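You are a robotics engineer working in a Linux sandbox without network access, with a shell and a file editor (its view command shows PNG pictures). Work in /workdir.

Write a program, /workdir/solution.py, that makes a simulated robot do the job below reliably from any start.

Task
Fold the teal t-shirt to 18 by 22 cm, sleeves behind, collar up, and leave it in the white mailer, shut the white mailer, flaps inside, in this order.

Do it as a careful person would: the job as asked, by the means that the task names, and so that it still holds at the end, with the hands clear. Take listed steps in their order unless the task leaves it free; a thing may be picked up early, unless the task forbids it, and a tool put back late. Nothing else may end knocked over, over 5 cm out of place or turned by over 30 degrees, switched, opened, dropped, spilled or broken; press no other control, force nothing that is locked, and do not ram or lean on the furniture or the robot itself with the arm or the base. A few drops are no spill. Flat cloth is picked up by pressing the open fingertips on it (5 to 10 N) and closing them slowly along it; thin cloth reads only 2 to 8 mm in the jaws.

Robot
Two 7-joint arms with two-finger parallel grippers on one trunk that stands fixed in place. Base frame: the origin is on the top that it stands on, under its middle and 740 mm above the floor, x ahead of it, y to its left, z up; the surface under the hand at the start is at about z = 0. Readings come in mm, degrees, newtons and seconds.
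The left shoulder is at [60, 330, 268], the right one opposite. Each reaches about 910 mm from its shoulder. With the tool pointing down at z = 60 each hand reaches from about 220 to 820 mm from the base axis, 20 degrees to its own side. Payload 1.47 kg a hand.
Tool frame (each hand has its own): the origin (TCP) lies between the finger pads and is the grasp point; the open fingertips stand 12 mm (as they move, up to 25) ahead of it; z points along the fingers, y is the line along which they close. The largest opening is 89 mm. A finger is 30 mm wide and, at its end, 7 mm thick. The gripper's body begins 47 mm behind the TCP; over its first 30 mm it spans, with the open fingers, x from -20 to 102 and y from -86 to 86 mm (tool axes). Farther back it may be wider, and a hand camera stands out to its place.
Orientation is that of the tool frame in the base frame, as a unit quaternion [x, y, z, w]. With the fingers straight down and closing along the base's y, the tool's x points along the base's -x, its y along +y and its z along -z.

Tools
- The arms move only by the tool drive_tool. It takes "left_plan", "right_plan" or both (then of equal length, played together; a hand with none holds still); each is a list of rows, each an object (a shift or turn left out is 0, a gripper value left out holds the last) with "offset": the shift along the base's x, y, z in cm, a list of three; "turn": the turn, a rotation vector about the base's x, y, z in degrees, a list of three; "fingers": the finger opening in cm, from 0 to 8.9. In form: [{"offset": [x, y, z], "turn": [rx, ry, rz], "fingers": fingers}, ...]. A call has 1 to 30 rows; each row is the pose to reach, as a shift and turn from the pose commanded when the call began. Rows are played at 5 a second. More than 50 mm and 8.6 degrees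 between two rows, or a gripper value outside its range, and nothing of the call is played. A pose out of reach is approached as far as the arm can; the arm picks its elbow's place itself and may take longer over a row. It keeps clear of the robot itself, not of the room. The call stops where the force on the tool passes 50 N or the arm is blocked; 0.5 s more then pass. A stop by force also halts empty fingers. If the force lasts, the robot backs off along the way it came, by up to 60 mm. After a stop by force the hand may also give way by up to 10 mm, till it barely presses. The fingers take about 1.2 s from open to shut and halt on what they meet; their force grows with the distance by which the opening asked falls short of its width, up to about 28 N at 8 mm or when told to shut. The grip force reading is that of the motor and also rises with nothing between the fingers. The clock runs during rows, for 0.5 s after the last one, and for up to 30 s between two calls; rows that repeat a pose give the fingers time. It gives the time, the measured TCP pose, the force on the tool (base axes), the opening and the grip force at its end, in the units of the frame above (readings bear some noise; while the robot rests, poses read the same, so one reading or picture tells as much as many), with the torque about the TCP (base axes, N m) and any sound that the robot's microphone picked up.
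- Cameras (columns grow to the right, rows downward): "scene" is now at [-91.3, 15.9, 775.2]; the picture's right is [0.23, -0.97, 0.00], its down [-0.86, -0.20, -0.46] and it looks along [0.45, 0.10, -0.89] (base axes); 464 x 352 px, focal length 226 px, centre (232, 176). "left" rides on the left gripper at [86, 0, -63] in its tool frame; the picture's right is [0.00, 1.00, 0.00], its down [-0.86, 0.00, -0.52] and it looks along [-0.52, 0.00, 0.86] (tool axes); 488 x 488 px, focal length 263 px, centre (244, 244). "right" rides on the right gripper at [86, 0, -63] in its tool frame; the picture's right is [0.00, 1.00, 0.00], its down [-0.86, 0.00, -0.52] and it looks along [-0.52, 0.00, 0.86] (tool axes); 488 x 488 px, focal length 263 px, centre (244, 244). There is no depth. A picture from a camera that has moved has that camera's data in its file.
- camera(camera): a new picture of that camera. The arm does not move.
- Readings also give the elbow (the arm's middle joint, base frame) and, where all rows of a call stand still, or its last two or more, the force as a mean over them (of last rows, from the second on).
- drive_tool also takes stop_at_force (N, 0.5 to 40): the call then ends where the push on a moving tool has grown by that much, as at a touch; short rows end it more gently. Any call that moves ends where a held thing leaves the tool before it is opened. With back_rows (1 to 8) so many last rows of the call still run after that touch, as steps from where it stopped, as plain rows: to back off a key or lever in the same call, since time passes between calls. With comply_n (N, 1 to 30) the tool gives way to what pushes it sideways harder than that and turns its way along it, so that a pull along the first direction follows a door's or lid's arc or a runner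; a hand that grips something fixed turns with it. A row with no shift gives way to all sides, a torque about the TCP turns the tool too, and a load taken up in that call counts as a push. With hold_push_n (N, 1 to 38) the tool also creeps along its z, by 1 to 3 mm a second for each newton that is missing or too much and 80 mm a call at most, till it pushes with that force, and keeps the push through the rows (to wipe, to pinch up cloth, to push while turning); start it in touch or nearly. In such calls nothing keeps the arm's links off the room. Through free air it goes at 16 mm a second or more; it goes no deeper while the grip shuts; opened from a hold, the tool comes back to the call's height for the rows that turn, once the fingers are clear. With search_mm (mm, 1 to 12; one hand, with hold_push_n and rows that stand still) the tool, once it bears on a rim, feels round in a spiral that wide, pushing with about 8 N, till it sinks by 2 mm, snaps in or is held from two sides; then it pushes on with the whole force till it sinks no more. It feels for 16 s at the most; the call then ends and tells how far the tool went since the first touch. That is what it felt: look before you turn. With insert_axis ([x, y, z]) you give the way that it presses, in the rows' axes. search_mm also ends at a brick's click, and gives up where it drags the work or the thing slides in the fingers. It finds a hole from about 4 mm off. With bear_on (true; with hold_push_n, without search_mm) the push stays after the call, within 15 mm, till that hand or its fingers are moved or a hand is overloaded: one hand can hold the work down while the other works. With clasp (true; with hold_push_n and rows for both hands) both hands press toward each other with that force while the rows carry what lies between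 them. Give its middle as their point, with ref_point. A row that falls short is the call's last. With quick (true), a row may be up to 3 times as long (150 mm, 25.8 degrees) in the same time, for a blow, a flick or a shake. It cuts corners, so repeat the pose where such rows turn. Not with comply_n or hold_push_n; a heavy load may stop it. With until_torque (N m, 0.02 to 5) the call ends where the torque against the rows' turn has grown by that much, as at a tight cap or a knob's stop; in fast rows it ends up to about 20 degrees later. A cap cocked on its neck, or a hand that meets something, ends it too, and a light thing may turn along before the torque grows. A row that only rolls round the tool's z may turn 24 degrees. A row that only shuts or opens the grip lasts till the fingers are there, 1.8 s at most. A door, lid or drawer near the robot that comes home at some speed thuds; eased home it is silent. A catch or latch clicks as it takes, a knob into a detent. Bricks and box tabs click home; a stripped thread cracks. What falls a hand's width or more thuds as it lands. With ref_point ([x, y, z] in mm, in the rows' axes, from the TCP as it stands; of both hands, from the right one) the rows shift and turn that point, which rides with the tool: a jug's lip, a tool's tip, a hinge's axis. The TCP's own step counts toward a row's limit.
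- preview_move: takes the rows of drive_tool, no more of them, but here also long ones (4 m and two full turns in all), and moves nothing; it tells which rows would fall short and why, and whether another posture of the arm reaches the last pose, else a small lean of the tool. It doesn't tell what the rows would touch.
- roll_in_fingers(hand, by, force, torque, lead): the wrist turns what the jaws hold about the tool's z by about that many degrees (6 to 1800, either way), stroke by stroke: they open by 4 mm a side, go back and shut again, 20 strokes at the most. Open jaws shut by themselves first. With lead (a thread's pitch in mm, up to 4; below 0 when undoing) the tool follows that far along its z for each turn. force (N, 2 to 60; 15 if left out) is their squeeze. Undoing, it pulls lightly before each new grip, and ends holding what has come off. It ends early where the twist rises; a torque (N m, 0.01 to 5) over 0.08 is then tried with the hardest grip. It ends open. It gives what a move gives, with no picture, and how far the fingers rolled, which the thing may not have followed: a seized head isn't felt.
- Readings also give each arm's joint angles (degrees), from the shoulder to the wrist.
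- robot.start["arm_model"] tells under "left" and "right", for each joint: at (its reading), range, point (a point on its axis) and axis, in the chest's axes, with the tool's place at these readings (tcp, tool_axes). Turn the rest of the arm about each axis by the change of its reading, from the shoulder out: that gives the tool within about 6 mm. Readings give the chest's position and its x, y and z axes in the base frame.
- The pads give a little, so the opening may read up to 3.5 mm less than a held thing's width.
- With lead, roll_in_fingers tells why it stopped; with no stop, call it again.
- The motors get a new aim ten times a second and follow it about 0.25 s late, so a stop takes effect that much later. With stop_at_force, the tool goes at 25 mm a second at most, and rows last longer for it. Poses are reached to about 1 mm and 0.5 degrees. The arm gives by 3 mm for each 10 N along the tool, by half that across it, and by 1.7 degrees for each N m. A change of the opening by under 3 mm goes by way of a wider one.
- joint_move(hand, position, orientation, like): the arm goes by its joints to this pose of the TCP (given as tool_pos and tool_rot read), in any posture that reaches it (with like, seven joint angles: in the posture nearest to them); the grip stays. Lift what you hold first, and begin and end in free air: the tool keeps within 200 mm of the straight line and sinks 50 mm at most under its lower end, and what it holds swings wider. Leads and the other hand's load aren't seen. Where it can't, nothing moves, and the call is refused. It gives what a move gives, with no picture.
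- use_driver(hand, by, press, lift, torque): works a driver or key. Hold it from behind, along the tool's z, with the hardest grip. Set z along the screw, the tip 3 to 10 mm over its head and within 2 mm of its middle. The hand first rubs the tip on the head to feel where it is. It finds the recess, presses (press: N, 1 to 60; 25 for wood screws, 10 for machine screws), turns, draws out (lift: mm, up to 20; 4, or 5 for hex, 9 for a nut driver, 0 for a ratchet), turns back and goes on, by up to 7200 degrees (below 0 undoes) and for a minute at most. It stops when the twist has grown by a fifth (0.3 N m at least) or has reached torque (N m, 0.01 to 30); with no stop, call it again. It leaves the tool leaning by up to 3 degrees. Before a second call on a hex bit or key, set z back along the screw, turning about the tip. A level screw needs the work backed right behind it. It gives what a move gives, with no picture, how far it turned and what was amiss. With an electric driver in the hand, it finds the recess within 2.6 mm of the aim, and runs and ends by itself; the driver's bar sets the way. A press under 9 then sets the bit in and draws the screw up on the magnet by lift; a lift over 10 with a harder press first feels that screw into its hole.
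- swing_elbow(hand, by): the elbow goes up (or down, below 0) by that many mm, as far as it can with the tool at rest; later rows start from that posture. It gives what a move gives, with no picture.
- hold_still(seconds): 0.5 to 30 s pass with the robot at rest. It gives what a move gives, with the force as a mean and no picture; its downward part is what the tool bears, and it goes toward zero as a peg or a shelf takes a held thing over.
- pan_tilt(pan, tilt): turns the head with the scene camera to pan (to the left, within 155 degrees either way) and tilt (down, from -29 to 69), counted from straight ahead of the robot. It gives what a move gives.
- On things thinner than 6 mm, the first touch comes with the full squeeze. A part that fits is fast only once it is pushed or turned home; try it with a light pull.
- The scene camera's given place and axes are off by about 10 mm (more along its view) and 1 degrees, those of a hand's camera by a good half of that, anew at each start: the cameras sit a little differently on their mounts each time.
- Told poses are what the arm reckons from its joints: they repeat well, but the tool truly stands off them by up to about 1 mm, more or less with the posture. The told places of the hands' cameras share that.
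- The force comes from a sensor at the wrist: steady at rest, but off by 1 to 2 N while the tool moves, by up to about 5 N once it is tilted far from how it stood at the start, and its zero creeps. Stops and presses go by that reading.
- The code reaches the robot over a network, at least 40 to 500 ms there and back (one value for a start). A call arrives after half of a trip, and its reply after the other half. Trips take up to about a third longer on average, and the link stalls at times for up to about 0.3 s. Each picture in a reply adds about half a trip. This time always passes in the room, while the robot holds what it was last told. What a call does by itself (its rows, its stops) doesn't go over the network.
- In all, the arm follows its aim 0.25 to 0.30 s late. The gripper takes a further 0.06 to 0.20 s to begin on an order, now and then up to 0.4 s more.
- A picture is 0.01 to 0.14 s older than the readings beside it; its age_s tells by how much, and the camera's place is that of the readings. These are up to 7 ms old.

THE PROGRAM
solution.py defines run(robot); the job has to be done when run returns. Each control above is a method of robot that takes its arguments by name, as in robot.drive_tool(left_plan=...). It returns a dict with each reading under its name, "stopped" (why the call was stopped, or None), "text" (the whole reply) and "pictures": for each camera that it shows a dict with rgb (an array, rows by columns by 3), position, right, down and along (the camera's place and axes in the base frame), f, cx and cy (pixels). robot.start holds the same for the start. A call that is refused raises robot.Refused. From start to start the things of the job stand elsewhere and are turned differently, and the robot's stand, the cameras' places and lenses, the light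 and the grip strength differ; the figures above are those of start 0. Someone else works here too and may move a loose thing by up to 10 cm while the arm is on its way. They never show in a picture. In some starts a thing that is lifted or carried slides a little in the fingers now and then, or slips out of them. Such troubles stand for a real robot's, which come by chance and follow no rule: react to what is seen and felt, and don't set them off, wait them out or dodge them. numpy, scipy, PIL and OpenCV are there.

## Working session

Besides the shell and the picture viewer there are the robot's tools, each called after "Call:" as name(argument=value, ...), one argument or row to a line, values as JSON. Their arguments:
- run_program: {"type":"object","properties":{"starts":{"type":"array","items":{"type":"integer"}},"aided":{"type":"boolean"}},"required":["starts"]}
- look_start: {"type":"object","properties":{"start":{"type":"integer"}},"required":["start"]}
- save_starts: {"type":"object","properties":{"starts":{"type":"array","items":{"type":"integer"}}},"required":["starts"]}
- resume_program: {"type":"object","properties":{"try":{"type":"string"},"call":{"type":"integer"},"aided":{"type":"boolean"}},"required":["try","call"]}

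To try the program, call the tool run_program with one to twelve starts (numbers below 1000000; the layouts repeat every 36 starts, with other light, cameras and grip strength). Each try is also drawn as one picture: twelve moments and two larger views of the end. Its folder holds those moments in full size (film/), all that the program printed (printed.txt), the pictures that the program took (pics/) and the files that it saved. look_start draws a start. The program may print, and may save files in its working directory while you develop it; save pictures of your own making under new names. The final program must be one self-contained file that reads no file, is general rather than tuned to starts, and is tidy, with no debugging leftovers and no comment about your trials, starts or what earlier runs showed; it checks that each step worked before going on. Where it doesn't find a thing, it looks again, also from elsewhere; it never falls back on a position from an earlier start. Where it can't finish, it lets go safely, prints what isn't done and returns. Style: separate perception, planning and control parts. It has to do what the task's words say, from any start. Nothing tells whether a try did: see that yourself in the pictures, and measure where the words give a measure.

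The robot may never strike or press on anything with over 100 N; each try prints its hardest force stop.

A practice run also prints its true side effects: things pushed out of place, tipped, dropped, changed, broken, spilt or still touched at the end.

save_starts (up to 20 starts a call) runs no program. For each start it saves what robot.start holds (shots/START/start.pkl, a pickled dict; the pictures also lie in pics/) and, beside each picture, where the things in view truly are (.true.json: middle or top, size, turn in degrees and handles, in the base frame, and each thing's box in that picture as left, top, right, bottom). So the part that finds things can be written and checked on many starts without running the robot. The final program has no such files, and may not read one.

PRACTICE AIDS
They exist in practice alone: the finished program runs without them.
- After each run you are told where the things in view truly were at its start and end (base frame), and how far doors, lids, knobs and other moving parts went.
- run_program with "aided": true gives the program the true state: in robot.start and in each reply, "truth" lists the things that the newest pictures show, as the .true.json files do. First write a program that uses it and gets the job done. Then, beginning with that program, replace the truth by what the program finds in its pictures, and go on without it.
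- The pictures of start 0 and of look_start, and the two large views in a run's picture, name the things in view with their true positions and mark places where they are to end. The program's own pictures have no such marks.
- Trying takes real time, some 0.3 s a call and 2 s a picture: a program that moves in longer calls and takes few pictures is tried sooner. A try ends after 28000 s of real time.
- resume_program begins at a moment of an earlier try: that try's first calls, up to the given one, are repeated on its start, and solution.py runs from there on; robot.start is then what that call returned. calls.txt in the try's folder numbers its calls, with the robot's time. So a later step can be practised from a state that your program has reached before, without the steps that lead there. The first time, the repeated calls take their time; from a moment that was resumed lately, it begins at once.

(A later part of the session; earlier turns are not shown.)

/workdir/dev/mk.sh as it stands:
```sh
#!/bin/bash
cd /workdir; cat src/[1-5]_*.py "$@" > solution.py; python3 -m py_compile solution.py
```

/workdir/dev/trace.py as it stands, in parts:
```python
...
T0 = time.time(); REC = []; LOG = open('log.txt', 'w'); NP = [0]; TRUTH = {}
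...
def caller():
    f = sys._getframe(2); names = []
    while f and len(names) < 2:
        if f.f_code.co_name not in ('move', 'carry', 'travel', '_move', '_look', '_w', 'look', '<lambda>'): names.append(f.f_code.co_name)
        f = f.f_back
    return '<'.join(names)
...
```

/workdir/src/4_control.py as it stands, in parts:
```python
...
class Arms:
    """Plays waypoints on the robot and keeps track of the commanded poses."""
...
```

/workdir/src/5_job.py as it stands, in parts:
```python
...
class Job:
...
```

Call:
run_program(
  starts=[0,4,7,1],
  aided=true,
)

```text
start 0: the program ran to its end; ended at 165 s after 69 calls; force stops 0; side effects: none; picture: runs/022_start0/film.png
truly, at the start (base frame, mm): white mailer inside top [284.0, 312.0, 3.0], turned 81.0 degrees; teal t-shirt middle [178.0, -54.0, 26.0], its own corners (two of the hem, then the upper outer ends) [[160.0, -46.0, 1.0], [194.0, -105.0, 1.0], [216.0, -141.0, 5.0], [112.0, 19.0, 1.0]], the middle of its top edge [178.0, -169.0, 1.0], 24% lying open; white mailer middle [288.0, 311.0, 2.0], turned 81.0 degrees; white mailer right lid wing middle [201.0, 482.0, 180.0], turned to -0.0 degrees (shut 90.0, open 0.0); white mailer tuck flap middle [176.0, 330.0, 310.0], turned to 0.0 degrees (shut 90.0, open 0.0); white mailer left lid wing middle [150.0, 178.0, 180.0], turned to -0.0 degrees (shut 90.0, open 0.0); white mailer left wall top middle [265.0, 173.0, 60.0], turned to 89.6 degrees (shut 90.0, open 0.0); white mailer right wall top middle [311.0, 449.0, 60.0], turned to 89.6 degrees (shut 90.0, open 0.0); white mailer left outer wall middle [265.0, 169.0, 31.0], turned to 89.5 degrees (shut 90.0, open 0.0); white mailer right outer wall middle [311.0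, 453.0, 31.0], turned to 89.5 degrees (shut 90.0, open 0.0); white mailer right inner wall middle [310.0, 446.0, 31.0], turned to 89.7 degrees (shut 90.0, open 0.0); white mailer lid middle [176.0, 330.0, 172.0], turned to -0.0 degrees (shut 90.0, open 0.0); white mailer front wall middle [400.0, 292.0, 30.0], turned to 90.0 degrees (shut 90.0, open 0.0); pencil tin middle [345.0, 710.0, 8.0], turned 86.0 degrees; cable box middle [265.0, 710.0, 9.0], turned 90.0 degrees; card pack middle [180.0, 710.0, 9.0], turned 93.0 degrees
truly, at the end (base frame, mm): teal t-shirt middle [178.0, -54.0, 26.0], its own corners (two of the hem, then the upper outer ends) [[160.0, -46.0, 1.0], [194.0, -105.0, 1.0], [216.0, -141.0, 5.0], [112.0, 19.0, 1.0]], the middle of its top edge [178.0, -169.0, 1.0], 24% lying open; white mailer left wall top middle [359.0, 197.0, 60.0], turned to 90.2 degrees (shut 90.0, open 0.0); white mailer left outer wall middle [359.0, 194.0, 31.0], turned to 89.6 degrees (shut 90.0, open 0.0); white mailer left lid wing middle [366.0, 205.0, 34.0], turned to 88.4 degrees (shut 90.0, open 0.0); white mailer left inner wall middle [359.0, 201.0, 31.0], turned to 89.6 degrees (shut 90.0, open 0.0); white mailer lid middle [357.0, 338.0, 57.0], turned to 90.4 degrees (shut 90.0, open 0.0); white mailer tuck flap middle [463.0, 338.0, 29.0], turned to 103.3 degrees (shut 90.0, open 0.0); white mailer front wall middle [472.0, 338.0, 30.0], turned to 89.4 degrees (shut 90.0, open 0.0); white mailer back wall middle [244.0, 337.0, 31.0], turned to 91.1 degrees (shut 90.0, open 0.0); white mailer right wall top middle [357.0, 478.0, 60.0], turned to 89.6 degrees (shut 90.0, open 0.0); white mailer right lid wing middle [364.0, 469.0, 34.0], turned to 91.9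 degrees (shut 90.0, open 0.0); white mailer right inner wall middle [357.0, 474.0, 31.0], turned to 89.7 degrees (shut 90.0, open 0.0); white mailer right outer wall middle [357.0, 481.0, 31.0], turned to 89.5 degrees (shut 90.0, open 0.0)
truly, parts that move: white mailer right lid wing turns from 90 (shut) to 0 (open) degrees: -0 at the start, -0 to 172 on the way, 91.9 at the end; white mailer tuck flap turns from 90 (shut) to 0 (open) degrees: 0 at the start, 0 to 172 on the way, 103.3 at the end; white mailer left lid wing turns from 90 (shut) to 0 (open) degrees: -0 at the start, -1 to 96 on the way, 88.4 at the end; white mailer left wall top turns from 90 (shut) to 0 (open) degrees: 89.6 at the start, 89.6 to 90.2 on the way, 90.2 at the end; white mailer right wall top turns from 90 (shut) to 0 (open) degrees: 89.6 at the start, 89.6 to 89.6 on the way, 89.6 at the end; white mailer left outer wall turns from 90 (shut) to 0 (open) degrees: 89.5 at the start, 89.5 to 89.6 on the way, 89.6 at the end; white mailer right outer wall turns from 90 (shut) to 0 (open) degrees: 89.5 at the start, 89.5 to 89.5 on the way, 89.5 at the end; white mailer right inner wall turns from 90 (shut) to 0 (open) degrees: 89.7 at the start, 89.7 to 89.7 on the way, 89.7 at the end

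start 4: the program ran to its end; ended at 150 s after 68 calls; force stops 0; side effects: none; picture: runs/022_start4/film.png
truly, at the start (base frame, mm): white mailer inside top [341.0, 452.0, 3.0], turned 82.0 degrees; teal t-shirt middle [178.0, -54.0, 26.0], its own corners (two of the hem, then the upper outer ends) [[160.0, -46.0, 1.0], [194.0, -105.0, 1.0], [216.0, -141.0, 5.0], [112.0, 19.0, 1.0]], the middle of its top edge [178.0, -169.0, 1.0], 24% lying open; white mailer middle [345.0, 451.0, 2.0], turned 82.0 degrees; white mailer tuck flap middle [232.0, 467.0, 310.0], turned to 0.0 degrees (shut 90.0, open 0.0); white mailer lid middle [232.0, 467.0, 172.0], turned to -0.0 degrees (shut 90.0, open 0.0); white mailer right lid wing middle [254.0, 619.0, 180.0], turned to -0.0 degrees (shut 90.0, open 0.0); white mailer left lid wing middle [211.0, 314.0, 180.0], turned to -0.0 degrees (shut 90.0, open 0.0); white mailer right wall top middle [365.0, 590.0, 60.0], turned to 89.6 degrees (shut 90.0, open 0.0); white mailer front wall middle [458.0, 435.0, 30.0], turned to 90.0 degrees (shut 90.0, open 0.0); white mailer left wall top middle [325.0, 312.0, 60.0], turned to 89.6 degrees (shut 90.0, open 0.0); white mailer right inner wall middle [364.0, 586.0, 31.0], turned to 89.7 degrees (shut 90.0, open 0.0); white mailer right outer wall middle [365.0, 593.0, 31.0], turned to 89.5 degrees (shut 90.0, open 0.0); white mailer back wall middle [232.0, 467.0, 31.0], turned to 90.0 degrees (shut 90.0, open 0.0); white mailer left inner wall middle [326.0, 316.0, 31.0], turned to 89.7 degrees (shut 90.0, open 0.0); white mailer left outer wall middle [325.0, 309.0, 31.0], turned to 89.5 degrees (shut 90.0, open 0.0); pencil tin middle [345.0,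 710.0, 8.0], turned 86.0 degrees
truly, at the end (base frame, mm): teal t-shirt middle [178.0, -54.0, 26.0], its own corners (two of the hem, then the upper outer ends) [[160.0, -46.0, 1.0], [194.0, -105.0, 1.0], [216.0, -141.0, 5.0], [112.0, 19.0, 1.0]], the middle of its top edge [178.0, -169.0, 1.0], 24% lying open; white mailer left wall top middle [358.0, 190.0, 60.0], turned to 90.2 degrees (shut 90.0, open 0.0); white mailer left outer wall middle [358.0, 187.0, 31.0], turned to 89.6 degrees (shut 90.0, open 0.0); white mailer left lid wing middle [364.0, 198.0, 34.0], turned to 88.5 degrees (shut 90.0, open 0.0); white mailer left inner wall middle [358.0, 194.0, 31.0], turned to 89.5 degrees (shut 90.0, open 0.0); white mailer lid middle [354.0, 331.0, 57.0], turned to 90.4 degrees (shut 90.0, open 0.0); white mailer tuck flap middle [460.0, 333.0, 29.0], turned to 103.3 degrees (shut 90.0, open 0.0); white mailer front wall middle [469.0, 333.0, 30.0], turned to 89.5 degrees (shut 90.0, open 0.0); white mailer back wall middle [241.0, 328.0, 31.0], turned to 91.1 degrees (shut 90.0, open 0.0); white mailer right wall top middle [351.0, 471.0, 60.0], turned to 89.6 degrees (shut 90.0, open 0.0); white mailer right lid wing middle [359.0, 463.0, 34.0], turned to 90.1 degrees (shut 90.0, open 0.0); white mailer right inner wall middle [352.0, 467.0, 31.0], turned to 89.7 degrees (shut 90.0, open 0.0); white mailer right outer wall middle [351.0, 474.0, 31.0], turned to 89.5 degrees (shut 90.0, open 0.0)
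truly, parts that move: white mailer tuck flap turns from 90 (shut) to 0 (open) degrees: 0 at the start, 0 to 172 on the way, 103.3 at the end; white mailer lid turns from 90 (shut) to 0 (open) degrees: -0 at the start, -0.5 to 90.4 on the way, 90.4 at the end; white mailer right lid wing turns from 90 (shut) to 0 (open) degrees: -0 at the start, -0.1 to 172 on the way, 90.1 at the end; white mailer left lid wing turns from 90 (shut) to 0 (open) degrees: -0 at the start, -0.7 to 94.4 on the way, 88.5 at the end; white mailer right wall top turns from 90 (shut) to 0 (open) degrees: 89.6 at the start, 89.6 to 89.6 on the way, 89.6 at the end; white mailer front wall turns from 90 (shut) to 0 (open) degrees: 90 at the start, 89.5 to 90 on the way, 89.5 at the end; white mailer left wall top turns from 90 (shut) to 0 (open) degrees: 89.6 at the start, 89.6 to 90.2 on the way, 90.2 at the end; white mailer right inner wall turns from 90 (shut) to 0 (open) degrees: 89.7 at the start, 89.7 to 89.7 on the way, 89.7 at the end

start 7: the program ran to its end; ended at 171 s after 68 calls; force stops 0; side effects: none; picture: runs/022_start7/film.png
truly, at the start (base frame, mm): white mailer inside top [316.0, 330.0, 3.0], turned 90.0 degrees; teal t-shirt middle [178.0, -104.0, 26.0], its own corners (two of the hem, then the upper outer ends) [[160.0, -96.0, 1.0], [194.0, -155.0, 1.0], [216.0, -191.0, 5.0], [112.0, -31.0, 1.0]], the middle of its top edge [178.0, -219.0, 1.0], 24% lying open; white mailer middle [320.0, 330.0, 2.0], turned 90.0 degrees; white mailer tuck flap middle [206.0, 330.0, 310.0], turned to 0.0 degrees (shut 90.0, open 0.0); white mailer lid middle [206.0, 330.0, 172.0], turned to -0.0 degrees (shut 90.0, open 0.0); white mailer right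 lid wing middle [206.0, 484.0, 180.0], turned to -0.0 degrees (shut 90.0, open 0.0); white mailer right wall top middle [320.0, 470.0, 60.0], turned to 89.6 degrees (shut 90.0, open 0.0); white mailer left wall top middle [320.0, 190.0, 60.0], turned to 89.6 degrees (shut 90.0, open 0.0); white mailer right inner wall middle [320.0, 466.0, 31.0], turned to 89.7 degrees (shut 90.0, open 0.0); white mailer front wall middle [434.0, 330.0, 30.0], turned to 90.0 degrees (shut 90.0, open 0.0); white mailer right outer wall middle [320.0, 473.0, 31.0], turned to 89.5 degrees (shut 90.0, open 0.0); white mailer left outer wall middle [320.0, 186.0, 31.0], turned to 89.5 degrees (shut 90.0, open 0.0); white mailer left lid wing middle [206.0, 176.0, 180.0], turned to -0.0 degrees (shut 90.0, open 0.0); white mailer left inner wall middle [320.0, 194.0, 31.0], turned to 89.7 degrees (shut 90.0, open 0.0); white mailer back wall middle [206.0, 330.0, 31.0], turned to 90.0 degrees (shut 90.0, open 0.0); pencil tin middle [345.0, 660.0, 8.0], turned 86.0 degrees
truly, at the end (base frame, mm): teal t-shirt middle [178.0, -104.0, 26.0], its own corners (two of the hem, then the upper outer ends) [[160.0, -96.0, 1.0], [194.0, -155.0, 1.0], [216.0, -191.0, 5.0], [112.0, -31.0, 1.0]], the middle of its top edge [178.0, -219.0, 1.0], 24% lying open; white mailer left wall top middle [361.0, 185.0, 60.0], turned to 90.3 degrees (shut 90.0, open 0.0); white mailer left outer wall middle [362.0, 182.0, 31.0], turned to 89.6 degrees (shut 90.0, open 0.0); white mailer left lid wing middle [368.0, 193.0, 34.0], turned to 88.4 degrees (shut 90.0, open 0.0); white mailer left inner wall middle [361.0, 189.0, 31.0], turned to 89.5 degrees (shut 90.0, open 0.0); white mailer lid middle [357.0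, 326.0, 57.0], turned to 90.4 degrees (shut 90.0, open 0.0); white mailer tuck flap middle [462.0, 329.0, 29.0], turned to 103.3 degrees (shut 90.0, open 0.0); white mailer front wall middle [471.0, 329.0, 30.0], turned to 89.3 degrees (shut 90.0, open 0.0); white mailer back wall middle [244.0, 322.0, 31.0], turned to 91.1 degrees (shut 90.0, open 0.0); white mailer right wall top middle [353.0, 466.0, 60.0], turned to 89.6 degrees (shut 90.0, open 0.0); white mailer right lid wing middle [360.0, 457.0, 34.0], turned to 91.3 degrees (shut 90.0, open 0.0); white mailer right inner wall middle [353.0, 462.0, 31.0], turned to 89.7 degrees (shut 90.0, open 0.0); white mailer right outer wall middle [352.0, 469.0, 31.0], turned to 89.5 degrees (shut 90.0, open 0.0)
truly, parts that move: white mailer tuck flap turns from 90 (shut) to 0 (open) degrees: 0 at the start, 0 to 172 on the way, 103.3 at the end; white mailer lid turns from 90 (shut) to 0 (open) degrees: -0 at the start, -0.5 to 90.5 on the way, 90.4 at the end; white mailer right lid wing turns from 90 (shut) to 0 (open) degrees: -0 at the start, -0 to 172 on the way, 91.3 at the end; white mailer right wall top turns from 90 (shut) to 0 (open) degrees: 89.6 at the start, 89.6 to 89.6 on the way, 89.6 at the end; white mailer left wall top turns from 90 (shut) to 0 (open) degrees: 89.6 at the start, 89.6 to 90.3 on the way, 90.3 at the end; white mailer right inner wall turns from 90 (shut) to 0 (open) degrees: 89.7 at the start, 89.7 to 89.7 on the way, 89.7 at the end; white mailer front wall turns from 90 (shut) to 0 (open) degrees: 90 at the start, 89.3 to 90 on the way, 89.3 at the end; white mailer right outer wall turns from 90 (shut) to 0 (open) degrees: 89.5 at the start, 89.5 to 89.5 on the way, 89.5 at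 the end

start 1: the program ran to its end; ended at 157 s after 68 calls; force stops 0; side effects: none; picture: runs/022_start1/film.png
truly, at the start (base frame, mm): white mailer inside top [305.0, 398.0, 3.0], turned 86.0 degrees; teal t-shirt middle [178.0, -54.0, 26.0], its own corners (two of the hem, then the upper outer ends) [[160.0, -46.0, 1.0], [194.0, -105.0, 1.0], [216.0, -141.0, 5.0], [112.0, 19.0, 1.0]], the middle of its top edge [178.0, -169.0, 1.0], 24% lying open; white mailer middle [309.0, 398.0, 2.0], turned 86.0 degrees; white mailer tuck flap middle [195.0, 406.0, 310.0], turned to 0.0 degrees (shut 90.0, open 0.0); white mailer lid middle [195.0, 406.0, 172.0], turned to -0.0 degrees (shut 90.0, open 0.0); white mailer right wall top middle [318.0, 538.0, 60.0], turned to 89.6 degrees (shut 90.0, open 0.0); white mailer right inner wall middle [318.0, 534.0, 31.0], turned to 89.7 degrees (shut 90.0, open 0.0); white mailer right outer wall middle [319.0, 541.0, 31.0], turned to 89.5 degrees (shut 90.0, open 0.0); white mailer front wall middle [423.0, 390.0, 30.0], turned to 90.0 degrees (shut 90.0, open 0.0); white mailer left lid wing middle [185.0, 252.0, 180.0], turned to -0.0 degrees (shut 90.0, open 0.0); white mailer left wall top middle [300.0, 258.0, 60.0], turned to 89.6 degrees (shut 90.0, open 0.0); white mailer back wall middle [195.0, 406.0, 31.0], turned to 90.0 degrees (shut 90.0, open 0.0); white mailer left outer wall middle [300.0, 255.0, 31.0], turned to 89.5 degrees (shut 90.0, open 0.0); white mailer left inner wall middle [300.0, 262.0, 31.0], turned to 89.7 degrees (shut 90.0, open 0.0); pencil tin middle [345.0, 710.0, 8.0], turned 86.0 degrees; cable box middle [265.0, 710.0, 9.0], turned 90.0 degrees
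truly, at the end (base frame, mm): teal t-shirt middle [178.0, -54.0, 26.0], its own corners (two of the hem, then the upper outer ends) [[160.0, -46.0, 1.0], [194.0, -105.0, 1.0], [216.0, -141.0, 5.0], [112.0, 19.0, 1.0]], the middle of its top edge [178.0, -169.0, 1.0], 24% lying open; white mailer left wall top middle [361.0, 189.0, 60.0], turned to 90.6 degrees (shut 90.0, open 0.0); white mailer left outer wall middle [361.0, 186.0, 31.0], turned to 89.6 degrees (shut 90.0, open 0.0); white mailer left lid wing middle [367.0, 197.0, 34.0], turned to 88.0 degrees (shut 90.0, open 0.0); white mailer left inner wall middle [361.0, 192.0, 31.0], turned to 89.6 degrees (shut 90.0, open 0.0); white mailer lid middle [357.0, 329.0, 57.0], turned to 90.4 degrees (shut 90.0, open 0.0); white mailer tuck flap middle [463.0, 331.0, 29.0], turned to 103.5 degrees (shut 90.0, open 0.0); white mailer front wall middle [472.0, 332.0, 30.0], turned to 89.1 degrees (shut 90.0, open 0.0); white mailer back wall middle [244.0, 327.0, 31.0], turned to 91.1 degrees (shut 90.0, open 0.0); white mailer right wall top middle [355.0, 469.0, 60.0], turned to 89.6 degrees (shut 90.0, open 0.0); white mailer right lid wing middle [362.0, 461.0, 34.0], turned to 91.4 degrees (shut 90.0, open 0.0); white mailer right inner wall middle [355.0, 466.0, 31.0], turned to 89.7 degrees (shut 90.0, open 0.0); white mailer right outer wall middle [355.0, 473.0, 31.0], turned to 89.5 degrees (shut 90.0, open 0.0)
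truly, parts that move: white mailer tuck flap turns from 90 (shut) to 0 (open) degrees: 0 at the start, 0 to 172 on the way, 103.5 at the end; white mailer lid turns from 90 (shut) to 0 (open) degrees: -0 at the start, -0.5 to 90.5 on the way, 90.4 at the end; white mailer right wall top turns from 90 (shut) to 0 (open) degrees: 89.6 at the start, 89.6 to 89.6 on the way, 89.6 at the end; white mailer right inner wall turns from 90 (shut) to 0 (open) degrees: 89.7 at the start, 89.7 to 89.7 on the way, 89.7 at the end; white mailer right outer wall turns from 90 (shut) to 0 (open) degrees: 89.5 at the start, 89.5 to 89.5 on the way, 89.5 at the end; white mailer front wall turns from 90 (shut) to 0 (open) degrees: 90 at the start, 89.1 to 90 on the way, 89.1 at the end; white mailer left lid wing turns from 90 (shut) to 0 (open) degrees: -0 at the start, -0.7 to 94.7 on the way, 88 at the end; white mailer left wall top turns from 90 (shut) to 0 (open) degrees: 89.6 at the start, 89.6 to 90.6 on the way, 90.6 at the end
```

```bash
cd /workdir && grep -h "seen_shift\|SETBACK\|!!" runs/022_*/log.txt | tr '\n' ';'; echo; cat runs/022_start0/printed.txt; dev/mk.sh dev/trace.py
```

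```text
   = seen_shift 6.0;   = seen_shift 6.0;   = seen_shift 0.0;   = seen_shift 11.045361017187261;   = seen_shift 12.165525060596439;   = seen_shift 0.0;   = seen_shift 2.0;   = seen_shift 3.0;   = seen_shift 1.0;   = seen_shift 1.4142135623730951;   = seen_shift 0.0;   = seen_shift 0.0;
```

```bash
cd /workdir && cat > dev/y2.py <<'E'
Job.ROUNDS = 1
_mv = Arms.move
def _capped(self, *a, **k):
    if time.time() - T0 > 6300: raise RuntimeError('development time cap')
    return _mv(self, *a, **k)
Arms.move = _capped
E
sed -i "s/'_move', '_look'/'_move', '_capped', '_look'/" dev/trace.py; dev/mk.sh dev/trace.py dev/y2.py
```

```text
(no output)
```

Call:
run_program(
  starts=[2,4,5,6],
  aided=true,
)

```text
start 2: the program ran to its end; ended at 341 s after 130 calls; force stops 0; side effects: none; picture: runs/023_start2/film.png
truly, at the start (base frame, mm): white mailer inside top [352.0, 318.0, 3.0], turned 85.0 degrees; teal t-shirt middle [178.0, -54.0, 26.0], its own corners (two of the hem, then the upper outer ends) [[160.0, -46.0, 1.0], [194.0, -105.0, 1.0], [216.0, -141.0, 5.0], [112.0, 19.0, 1.0]], the middle of its top edge [178.0, -169.0, 1.0], 24% lying open; white mailer middle [356.0, 318.0, 2.0], turned 85.0 degrees; white mailer right lid wing middle [257.0, 482.0, 180.0], turned to -0.0 degrees (shut 90.0, open 0.0); white mailer tuck flap middle [242.0, 329.0, 310.0], turned to 0.0 degrees (shut 90.0, open 0.0); white mailer lid middle [242.0, 329.0, 172.0], turned to -0.0 degrees (shut 90.0, open 0.0); white mailer right wall top middle [369.0, 458.0, 60.0], turned to 89.6 degrees (shut 90.0, open 0.0); white mailer right outer wall middle [369.0, 461.0, 31.0], turned to 89.5 degrees (shut 90.0, open 0.0); pencil tin middle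 [345.0, 710.0, 8.0], turned 86.0 degrees; white mailer back wall middle [242.0, 329.0, 31.0], turned to 90.0 degrees (shut 90.0, open 0.0); cable box middle [265.0, 710.0, 9.0], turned 90.0 degrees; white mailer front wall middle [470.0, 307.0, 30.0], turned to 90.0 degrees (shut 90.0, open 0.0); white mailer left lid wing middle [228.0, 175.0, 180.0], turned to -0.0 degrees (shut 90.0, open 0.0); card pack middle [180.0, 710.0, 9.0], turned 93.0 degrees
truly, at the end (base frame, mm): white mailer left wall top middle [362.0, 194.0, 60.0], turned to 90.2 degrees (shut 90.0, open 0.0); white mailer left outer wall middle [362.0, 190.0, 31.0], turned to 89.6 degrees (shut 90.0, open 0.0); white mailer left lid wing middle [369.0, 202.0, 34.0], turned to 88.4 degrees (shut 90.0, open 0.0); white mailer left inner wall middle [362.0, 197.0, 31.0], turned to 89.5 degrees (shut 90.0, open 0.0); white mailer lid middle [357.0, 334.0, 57.0], turned to 90.4 degrees (shut 90.0, open 0.0); white mailer tuck flap middle [463.0, 337.0, 29.0], turned to 103.3 degrees (shut 90.0, open 0.0); white mailer front wall middle [472.0, 338.0, 30.0], turned to 89.6 degrees (shut 90.0, open 0.0); white mailer back wall middle [244.0, 330.0, 31.0], turned to 91.1 degrees (shut 90.0, open 0.0); white mailer right wall top middle [353.0, 474.0, 60.0], turned to 89.6 degrees (shut 90.0, open 0.0); white mailer right lid wing middle [360.0, 466.0, 34.0], turned to 90.1 degrees (shut 90.0, open 0.0); white mailer right inner wall middle [353.0, 470.0, 31.0], turned to 89.7 degrees (shut 90.0, open 0.0); white mailer right outer wall middle [353.0, 477.0, 31.0], turned to 89.5 degrees (shut 90.0, open 0.0)
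truly, parts that move: white mailer right lid wing turns from 90 (shut) to 0 (open) degrees: -0 at the start, -0.5 to 172 on the way, 90.1 at the end; white mailer tuck flap turns from 90 (shut) to 0 (open) degrees: 0 at the start, 0 to 172 on the way, 103.3 at the end; white mailer lid turns from 90 (shut) to 0 (open) degrees: -0 at the start, -0.7 to 90.4 on the way, 90.4 at the end; white mailer right wall top turns from 90 (shut) to 0 (open) degrees: 89.6 at the start, 89.6 to 89.6 on the way, 89.6 at the end; white mailer right outer wall turns from 90 (shut) to 0 (open) degrees: 89.5 at the start, 89.5 to 89.5 on the way, 89.5 at the end; white mailer back wall turns from 90 (shut) to 0 (open) degrees: 90 at the start, 89.9 to 91.1 on the way, 91.1 at the end; white mailer front wall turns from 90 (shut) to 0 (open) degrees: 90 at the start, 89.6 to 90 on the way, 89.6 at the end; white mailer left lid wing turns from 90 (shut) to 0 (open) degrees: -0 at the start, -0.7 to 95.1 on the way, 88.4 at the end
The shirt lies folded in the shut mailer.

start 4: the program ran to its end; ended at 349 s after 115 calls; force stops 0; side effects: none; picture: runs/023_start4/film.png
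truly, at the start (base frame, mm): white mailer inside top [341.0, 452.0, 3.0], turned 82.0 degrees; teal t-shirt middle [178.0, -54.0, 26.0], its own corners (two of the hem, then the upper outer ends) [[160.0, -46.0, 1.0], [194.0, -105.0, 1.0], [216.0, -141.0, 5.0], [112.0, 19.0, 1.0]], the middle of its top edge [178.0, -169.0, 1.0], 24% lying open; white mailer middle [345.0, 451.0, 2.0], turned 82.0 degrees; white mailer tuck flap middle [232.0, 467.0, 310.0], turned to 0.0 degrees (shut 90.0, open 0.0); white mailer lid middle [232.0, 467.0, 172.0], turned to -0.0 degrees (shut 90.0, open 0.0); white mailer right lid wing middle [254.0, 619.0, 180.0], turned to -0.0 degrees (shut 90.0, open 0.0); white mailer left lid wing middle [211.0, 314.0, 180.0], turned to -0.0 degrees (shut 90.0, open 0.0); white mailer right wall top middle [365.0, 590.0, 60.0], turned to 89.6 degrees (shut 90.0, open 0.0); white mailer front wall middle [458.0, 435.0, 30.0], turned to 90.0 degrees (shut 90.0, open 0.0); white mailer left wall top middle [325.0, 312.0, 60.0], turned to 89.6 degrees (shut 90.0, open 0.0); white mailer right inner wall middle [364.0, 586.0, 31.0], turned to 89.7 degrees (shut 90.0, open 0.0); white mailer right outer wall middle [365.0, 593.0, 31.0], turned to 89.5 degrees (shut 90.0, open 0.0); white mailer back wall middle [232.0, 467.0, 31.0], turned to 90.0 degrees (shut 90.0, open 0.0); white mailer left inner wall middle [326.0, 316.0, 31.0], turned to 89.7 degrees (shut 90.0, open 0.0); white mailer left outer wall middle [325.0, 309.0, 31.0], turned to 89.5 degrees (shut 90.0, open 0.0); pencil tin middle [345.0, 710.0, 8.0], turned 86.0 degrees
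truly, at the end (base frame, mm): white mailer inside top [356.0, 417.0, 3.0], turned 83.0 degrees; teal t-shirt middle [325.0, -6.0, 4.0], its own corners (two of the hem, then the upper outer ends) [[132.0, -163.0, 2.0], [156.0, 117.0, 3.0], [438.0, 231.0, 7.0], [425.0, -239.0, 12.0]], the middle of its top edge [511.0, -12.0, -6.0], 90% lying open; white mailer middle [360.0, 417.0, 2.0], turned 83.0 degrees; white mailer left lid wing middle [222.0, 279.0, 180.0], turned to -1.5 degrees (shut 90.0, open 0.0); white mailer tuck flap middle [239.0, 432.0, 310.0], turned to -0.0 degrees (shut 90.0, open 0.0); white mailer lid middle [243.0, 432.0, 172.0], turned to -1.3 degrees (shut 90.0, open 0.0); white mailer left wall top middle [341.0, 278.0, 60.0], turned to 89.6 degrees (shut 90.0, open 0.0); white mailer left outer wall middle [341.0, 274.0, 31.0], turned to 89.5 degrees (shut 90.0, open 0.0); white mailer left inner wall middle [342.0, 281.0, 31.0], turned to 89.7 degrees (shut 90.0, open 0.0); white mailer back wall middle [246.0, 431.0, 31.0], turned to 89.6 degrees (shut 90.0, open 0.0)
truly, parts that move: white mailer tuck flap turns from 90 (shut) to 0 (open) degrees: 0 at the start, 0 to 0 on the way, -0 at the end; white mailer lid turns from 90 (shut) to 0 (open) degrees: -0 at the start, -2.7 to 0.8 on the way, -1.3 at the end; white mailer right lid wing turns from 90 (shut) to 0 (open) degrees: -0 at the start, -0 to -0 on the way, -0 at the end; white mailer left lid wing turns from 90 (shut) to 0 (open) degrees: -0 at the start, -1.6 to -0 on the way, -1.5 at the end; white mailer right wall top turns from 90 (shut) to 0 (open) degrees: 89.6 at the start, 89.6 to 89.6 on the way, 89.6 at the end; white mailer front wall turns from 90 (shut)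 to 0 (open) degrees: 90 at the start, 89.7 to 90 on the way, 89.7 at the end; white mailer left wall top turns from 90 (shut) to 0 (open) degrees: 89.6 at the start, 89.6 to 89.6 on the way, 89.6 at the end; white mailer right inner wall turns from 90 (shut) to 0 (open) degrees: 89.7 at the start, 89.7 to 89.7 on the way, 89.7 at the end
Not done: fold the shirt, lay it in the mailer, shut the mailer (the shirt would not lie flat).

start 5: the program ran to its end; ended at 255 s after 99 calls; force stops 0; side effects: none; picture: runs/023_start5/film.png
truly, at the start (base frame, mm): white mailer inside top [316.0, 330.0, 3.0], turned 90.0 degrees; teal t-shirt middle [178.0, -104.0, 26.0], its own corners (two of the hem, then the upper outer ends) [[160.0, -96.0, 1.0], [194.0, -155.0, 1.0], [216.0, -191.0, 5.0], [112.0, -31.0, 1.0]], the middle of its top edge [178.0, -219.0, 1.0], 24% lying open; white mailer middle [320.0, 330.0, 2.0], turned 90.0 degrees; white mailer tuck flap middle [206.0, 330.0, 310.0], turned to 0.0 degrees (shut 90.0, open 0.0); white mailer right lid wing middle [206.0, 484.0, 180.0], turned to -0.0 degrees (shut 90.0, open 0.0); white mailer lid middle [206.0, 330.0, 172.0], turned to -0.0 degrees (shut 90.0, open 0.0); white mailer left lid wing middle [206.0, 176.0, 180.0], turned to -0.0 degrees (shut 90.0, open 0.0); white mailer right wall top middle [320.0, 470.0, 60.0], turned to 89.6 degrees (shut 90.0, open 0.0); white mailer right inner wall middle [320.0, 466.0, 31.0], turned to 89.7 degrees (shut 90.0, open 0.0); white mailer right outer wall middle [320.0, 474.0, 31.0], turned to 89.5 degrees (shut 90.0, open 0.0); white mailer front wall middle [434.0, 330.0, 30.0], turned to 90.0 degrees (shut 90.0, open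 0.0); white mailer left wall top middle [320.0, 190.0, 60.0], turned to 89.6 degrees (shut 90.0, open 0.0); white mailer left outer wall middle [320.0, 186.0, 31.0], turned to 89.5 degrees (shut 90.0, open 0.0); white mailer left inner wall middle [320.0, 194.0, 31.0], turned to 89.7 degrees (shut 90.0, open 0.0); white mailer back wall middle [206.0, 330.0, 31.0], turned to 90.0 degrees (shut 90.0, open 0.0); white mailer left back ear middle [259.0, 190.0, 29.0], turned to 89.8 degrees (shut 90.0, open 0.0)
truly, at the end (base frame, mm): white mailer inside top [342.0, 435.0, 3.0], turned 96.0 degrees; teal t-shirt middle [338.0, 338.0, 36.0], its own corners (two of the hem, then the upper outer ends) [[397.0, 280.0, 61.0], [327.0, 280.0, 62.0], [369.0, 313.0, 56.0], [274.0, 302.0, 52.0]], the middle of its top edge [347.0, 258.0, 30.0], 21% lying open; white mailer middle [346.0, 435.0, 2.0], turned 96.0 degrees; white mailer tuck flap middle [230.0, 423.0, 310.0], turned to -0.0 degrees (shut 90.0, open 0.0); white mailer left lid wing middle [247.0, 270.0, 180.0], turned to -0.8 degrees (shut 90.0, open 0.0); white mailer lid middle [231.0, 423.0, 172.0], turned to -0.2 degrees (shut 90.0, open 0.0)
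truly, parts that move: white mailer tuck flap turns from 90 (shut) to 0 (open) degrees: 0 at the start, 0 to 0 on the way, -0 at the end; white mailer right lid wing turns from 90 (shut) to 0 (open) degrees: -0 at the start, -0 to -0 on the way, -0 at the end; white mailer lid turns from 90 (shut) to 0 (open) degrees: -0 at the start, -2.6 to 0.1 on the way, -0.2 at the end; white mailer left lid wing turns from 90 (shut) to 0 (open) degrees: -0 at the start, -0.8 to -0 on the way, -0.8 at the end; white mailer right wall top turns from 90 (shut) to 0 (open) degrees: 89.6 at the start, 89.6 to 89.6 on the way, 89.6 at the end; white mailer right inner wall turns from 90 (shut) to 0 (open) degrees: 89.7 at the start, 89.7 to 89.7 on the way, 89.7 at the end; white mailer right outer wall turns from 90 (shut) to 0 (open) degrees: 89.5 at the start, 89.5 to 89.5 on the way, 89.5 at the end; white mailer front wall turns from 90 (shut) to 0 (open) degrees: 90 at the start, 89.7 to 90 on the way, 89.7 at the end
Not done: lay the shirt in the mailer, shut the mailer (the shirt is not all in the mailer).

start 6: the program ran to its end; ended at 344 s after 114 calls; force stops 0; side effects: none; picture: runs/023_start6/film.png
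truly, at the start (base frame, mm): white mailer inside top [316.0, 380.0, 3.0], turned 90.0 degrees; teal t-shirt middle [178.0, -54.0, 26.0], its own corners (two of the hem, then the upper outer ends) [[160.0, -46.0, 1.0], [194.0, -105.0, 1.0], [216.0, -141.0, 5.0], [112.0, 19.0, 1.0]], the middle of its top edge [178.0, -169.0, 1.0], 24% lying open; white mailer middle [320.0, 380.0, 2.0], turned 90.0 degrees; white mailer tuck flap middle [206.0, 380.0, 310.0], turned to 0.0 degrees (shut 90.0, open 0.0); white mailer lid middle [206.0, 380.0, 172.0], turned to -0.0 degrees (shut 90.0, open 0.0); white mailer right wall top middle [320.0, 520.0, 60.0], turned to 89.6 degrees (shut 90.0, open 0.0); white mailer front wall middle [434.0, 380.0, 30.0], turned to 90.0 degrees (shut 90.0, open 0.0); white mailer right inner wall middle [320.0, 516.0, 31.0], turned to 89.7 degrees (shut 90.0, open 0.0); white mailer right outer wall middle [320.0, 523.0, 31.0], turned to 89.5 degrees (shut 90.0, open 0.0); white mailer left lid wing middle [206.0, 226.0, 180.0], turned to -0.0 degrees (shut 90.0, open 0.0); white mailer left wall top middle [320.0, 240.0, 60.0], turned to 89.6 degrees (shut 90.0, open 0.0); white mailer back wall middle [206.0, 380.0, 31.0], turned to 90.0 degrees (shut 90.0, open 0.0); white mailer left inner wall middle [320.0, 244.0, 31.0], turned to 89.7 degrees (shut 90.0, open 0.0); white mailer left outer wall middle [320.0, 236.0, 31.0], turned to 89.5 degrees (shut 90.0, open 0.0); pencil tin middle [345.0, 710.0, 8.0], turned 86.0 degrees; cable box middle [265.0, 710.0, 9.0], turned 90.0 degrees
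truly, at the end (base frame, mm): white mailer inside top [360.0, 442.0, 3.0], turned 85.0 degrees; teal t-shirt middle [268.0, -29.0, 5.0], its own corners (two of the hem, then the upper outer ends) [[487.0, -206.0, 3.0], [490.0, 102.0, 10.0], [221.0, 138.0, 23.0], [225.0, -169.0, 19.0]], the middle of its top edge [69.0, -14.0, 7.0], 84% lying open; white mailer middle [364.0, 442.0, 2.0], turned 85.0 degrees; white mailer left lid wing middle [236.0, 298.0, 180.0], turned to -0.0 degrees (shut 90.0, open 0.0); white mailer tuck flap middle [248.0, 452.0, 310.0], turned to -0.0 degrees (shut 90.0, open 0.0); white mailer lid middle [249.0, 451.0, 172.0], turned to -0.5 degrees (shut 90.0, open 0.0); white mailer left wall top middle [352.0, 302.0, 60.0], turned to 89.6 degrees (shut 90.0, open 0.0); white mailer left outer wall middle [352.0, 299.0, 31.0], turned to 89.5 degrees (shut 90.0, open 0.0); white mailer left inner wall middle [352.0, 306.0, 31.0], turned to 89.7 degrees (shut 90.0, open 0.0)
truly, parts that move: white mailer tuck flap turns from 90 (shut) to 0 (open) degrees: 0 at the start, 0 to 0 on the way, -0 at the end; white mailer lid turns from 90 (shut) to 0 (open) degrees: -0 at the start, -0.5 to -0 on the way, -0.5 at the end; white mailer right wall top turns from 90 (shut) to 0 (open) degrees: 89.6 at the start, 89.6 to 89.6 on the way, 89.6 at the end; white mailer front wall turns from 90 (shut) to 0 (open) degrees: 90 at the start, 89.6 to 90 on the way, 89.6 at the end; white mailer right inner wall turns from 90 (shut) to 0 (open) degrees: 89.7 at the start, 89.7 to 89.7 on the way, 89.7 at the end; white mailer right outer wall turns from 90 (shut) to 0 (open) degrees: 89.5 at the start, 89.5 to 89.5 on the way, 89.5 at the end; white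 mailer left lid wing turns from 90 (shut) to 0 (open) degrees: -0 at the start, -0 to -0 on the way, -0 at the end; white mailer left wall top turns from 90 (shut) to 0 (open) degrees: 89.6 at the start, 89.6 to 89.6 on the way, 89.6 at the end
Not done: fold the shirt, lay it in the mailer, shut the mailer (the shirt would not lie flat).
```

```bash
cd /workdir; for s in 4 6; do echo "#### $s"; grep "PIC\|  =\|SETBACK\|!!" runs/023_start$s/log.txt | sed 's/ box .*//' | cut -c1-150 | awk '/survey/{printf "\n"} {printf "%s ;", $0}' | tail -n +2; echo; tail -1 runs/023_start$s/log.txt; done
```

```text
#### 4
PIC 6 right survey 160,-46,1|194,-105,1|216,-141,5|112,19,1 neck 178,-169,1 top 73.0 ;   = fit_lie (None, np.False_) ;PIC 7 right lay_by_tips ;
PIC 8 right survey 220,-314,5|439,-189,13|394,92,20|395,-66,13 neck 246,134,18 top 35.0 ;   = fit_lie ('181,-55 146', np.False_) ;   = missing_area 58784 ;PIC 9 scene lay_by_hem ;   = shows_print True ;
PIC 10 right survey 177,-156,16|171,132,18|448,168,27|467,-222,12 neck 516,-4,-53 top 29.0 ;   = fit_lie (None, np.False_) ;PIC 11 right lay_by_tips ;   !! the left forearm leant on something, up to 5 N ;
PIC 12 right survey 411,-129,15|256,-323,2|493,-232,7|253,158,26 neck 412,16,2 top 35.0 ;   = fit_lie ('257,-103 131', np.False_) ;   = missing_area 35776 ;
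PIC 13 right survey 478,99,2|477,-129,4|191,-225,1|188,162,1 neck 108,-16,25 top 36.0 ;   = fit_lie ('252,-51 270', np.False_) ;   = missing_area 14528 ;PIC 14 scene lay_by_hem ;   = shows_print False ;
PIC 15 right survey 157,-145,3|157,73,10|468,103,7|466,-170,2 neck 511,2,-5 top 30.0 ;   = fit_lie ('328,30 100', np.False_) ;   = missing_area 19408 ;PIC 16 right lay_by_tips ;
PIC 17 right survey 240,153,4|412,-60,15|251,-350,10|499,26,8 neck 406,-218,2 top 23.0 lid -1 left lid wing -2 ;   = fit_lie ('259,-96 48', np.False_) ;   = missing_area 35408 ;
PIC 18 right survey 483,149,2|479,-137,2|222,-190,19|234,96,19 neck 119,-18,19 top 36.0 lid -1 left lid wing -2 ;   = fit_lie ('256,16 268', np.False_) ;   = missing_area 16176 ;PIC 19 scene lay_by_hem left lid wing -2 ;   = shows_print False ;SETBACK the shirt would not lie flat ;
back_off<run t349  L 154,121,328 F-0,-0,0 o69.7 R 196,-137,322 F0,-0,-0 o69.9 real2631
#### 6
PIC 6 right survey 160,-46,1|194,-105,1|216,-141,5|112,19,1 neck 178,-169,1 top 73.0 ;   = fit_lie (None, np.False_) ;PIC 7 right lay_by_tips ;
PIC 8 right survey 226,-292,7|455,-131,8|220,131,14|391,-51,15 neck 259,138,17 top 45.0 ;   = fit_lie (None, np.False_) ;PIC 9 right lay_by_tips ;
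PIC 10 right survey 236,-335,16|476,-156,7|237,111,14|410,-67,13 neck 255,122,22 top 40.0 ;   = fit_lie (None, np.False_) ;PIC 11 right lay_by_tips ;
PIC 12 right survey 232,-341,22|470,-196,10|365,42,12|403,-76,17 neck 239,116,24 top 37.0 ;   = fit_lie (None, np.False_) ;PIC 13 right lay_by_tips ;
PIC 14 right survey 236,-341,17|469,-201,6|367,45,12|407,-68,12 neck 240,119,22 top 36.0 ;   = fit_lie (None, np.False_) ;PIC 15 right lay_by_tips ;
PIC 16 right survey 230,-336,16|467,-197,7|366,63,12|409,-58,6 neck 233,124,24 top 38.0 ;   = fit_lie ('210,-73 146', np.False_) ;   = missing_area 56576 ;PIC 17 scene lay_by_hem ;   = shows_print True ;
PIC 18 right survey 185,-166,7|161,97,15|464,179,21|411,-238,6 neck 517,-19,-24 top 25.0 ;   = fit_lie (None, np.False_) ;PIC 19 right lay_by_tips ;
PIC 20 right survey 222,-372,11|410,-147,5|210,145,9|505,-214,7 neck 413,28,2 top 27.0 ;   = fit_lie ('270,-89 133', np.False_) ;   = missing_area 33056 ;SETBACK the shirt would not lie flat ;
back_off<run t344  L 100,86,328 F-0,-0,-0 o70.0 R 135,-116,325 F-0,0,-0 o70.3 real2508
```

```bash
cd /workdir && cat dev/rect.py; python3 dev/rect.py pics/m.png 4 0.8 runs/023_start4/p*survey.pkl runs/023_start6/p*survey.pkl
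```

```text
"""rectified top views: rect.py out cols scale files..."""
import sys, pickle, numpy as np, cv2
sys.path.insert(0,'/workdir/dev')
from core import project
def top(d, sc=1.0, z=3, x0=40, x1=580, y0=-420, y1=260):
    pic=d['pic']
    xs=np.arange(x1,x0,-1/sc); ys=np.arange(y1,y0,-1/sc)
    X,Y=np.meshgrid(xs,ys,indexing='ij')
    uv=project(pic,np.dstack([X,Y,np.full(X.shape,z)])).astype(np.float32)-.5
    im=cv2.remap(pic['rgb'],uv[...,0],uv[...,1],cv2.INTER_CUBIC)
    im=np.ascontiguousarray(np.clip(255*(im/255.)**0.8,0,255).astype(np.uint8))
    P=lambda p:(int((y1-p[1])*sc),int((x1-p[0])*sc))
    for x in range(int(np.ceil(x0/100))*100,x1,100):
        for y in range(int(np.ceil(y0/100))*100,y1,100):
            cv2.drawMarker(im,P((x,y)),(255,255,0),cv2.MARKER_CROSS,7)
    for t in d.get('truth') or []:
        if 'shirt' in t['name']:
            for i,c in enumerate(t['own_corners']+[t['neck']]):
                cv2.circle(im,P(c),2,(255,0,0),-1); cv2.putText(im,'01234'[i],(P(c)[0]+3,P(c)[1]-3),0,.45,(255,0,0),1)
    return im
if __name__=='__main__':
    out=sys.argv[1]; cols=int(sys.argv[2]); sc=float(sys.argv[3]); ims=[]
    for f in sys.argv[4:]:
        im=top(pickle.load(open(f,'rb')),sc); cv2.putText(im,'/'.join(f.split('/')[-2:])[:-4],(3,12),0,.42,(255,0,0),1); ims.append(im)
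    while len(ims)%cols: ims.append(ims[0]*0)
    cv2.imwrite(out,np.vstack([np.hstack(ims[i:i+cols]) for i in range(0,len(ims),cols)])[...,::-1])
```

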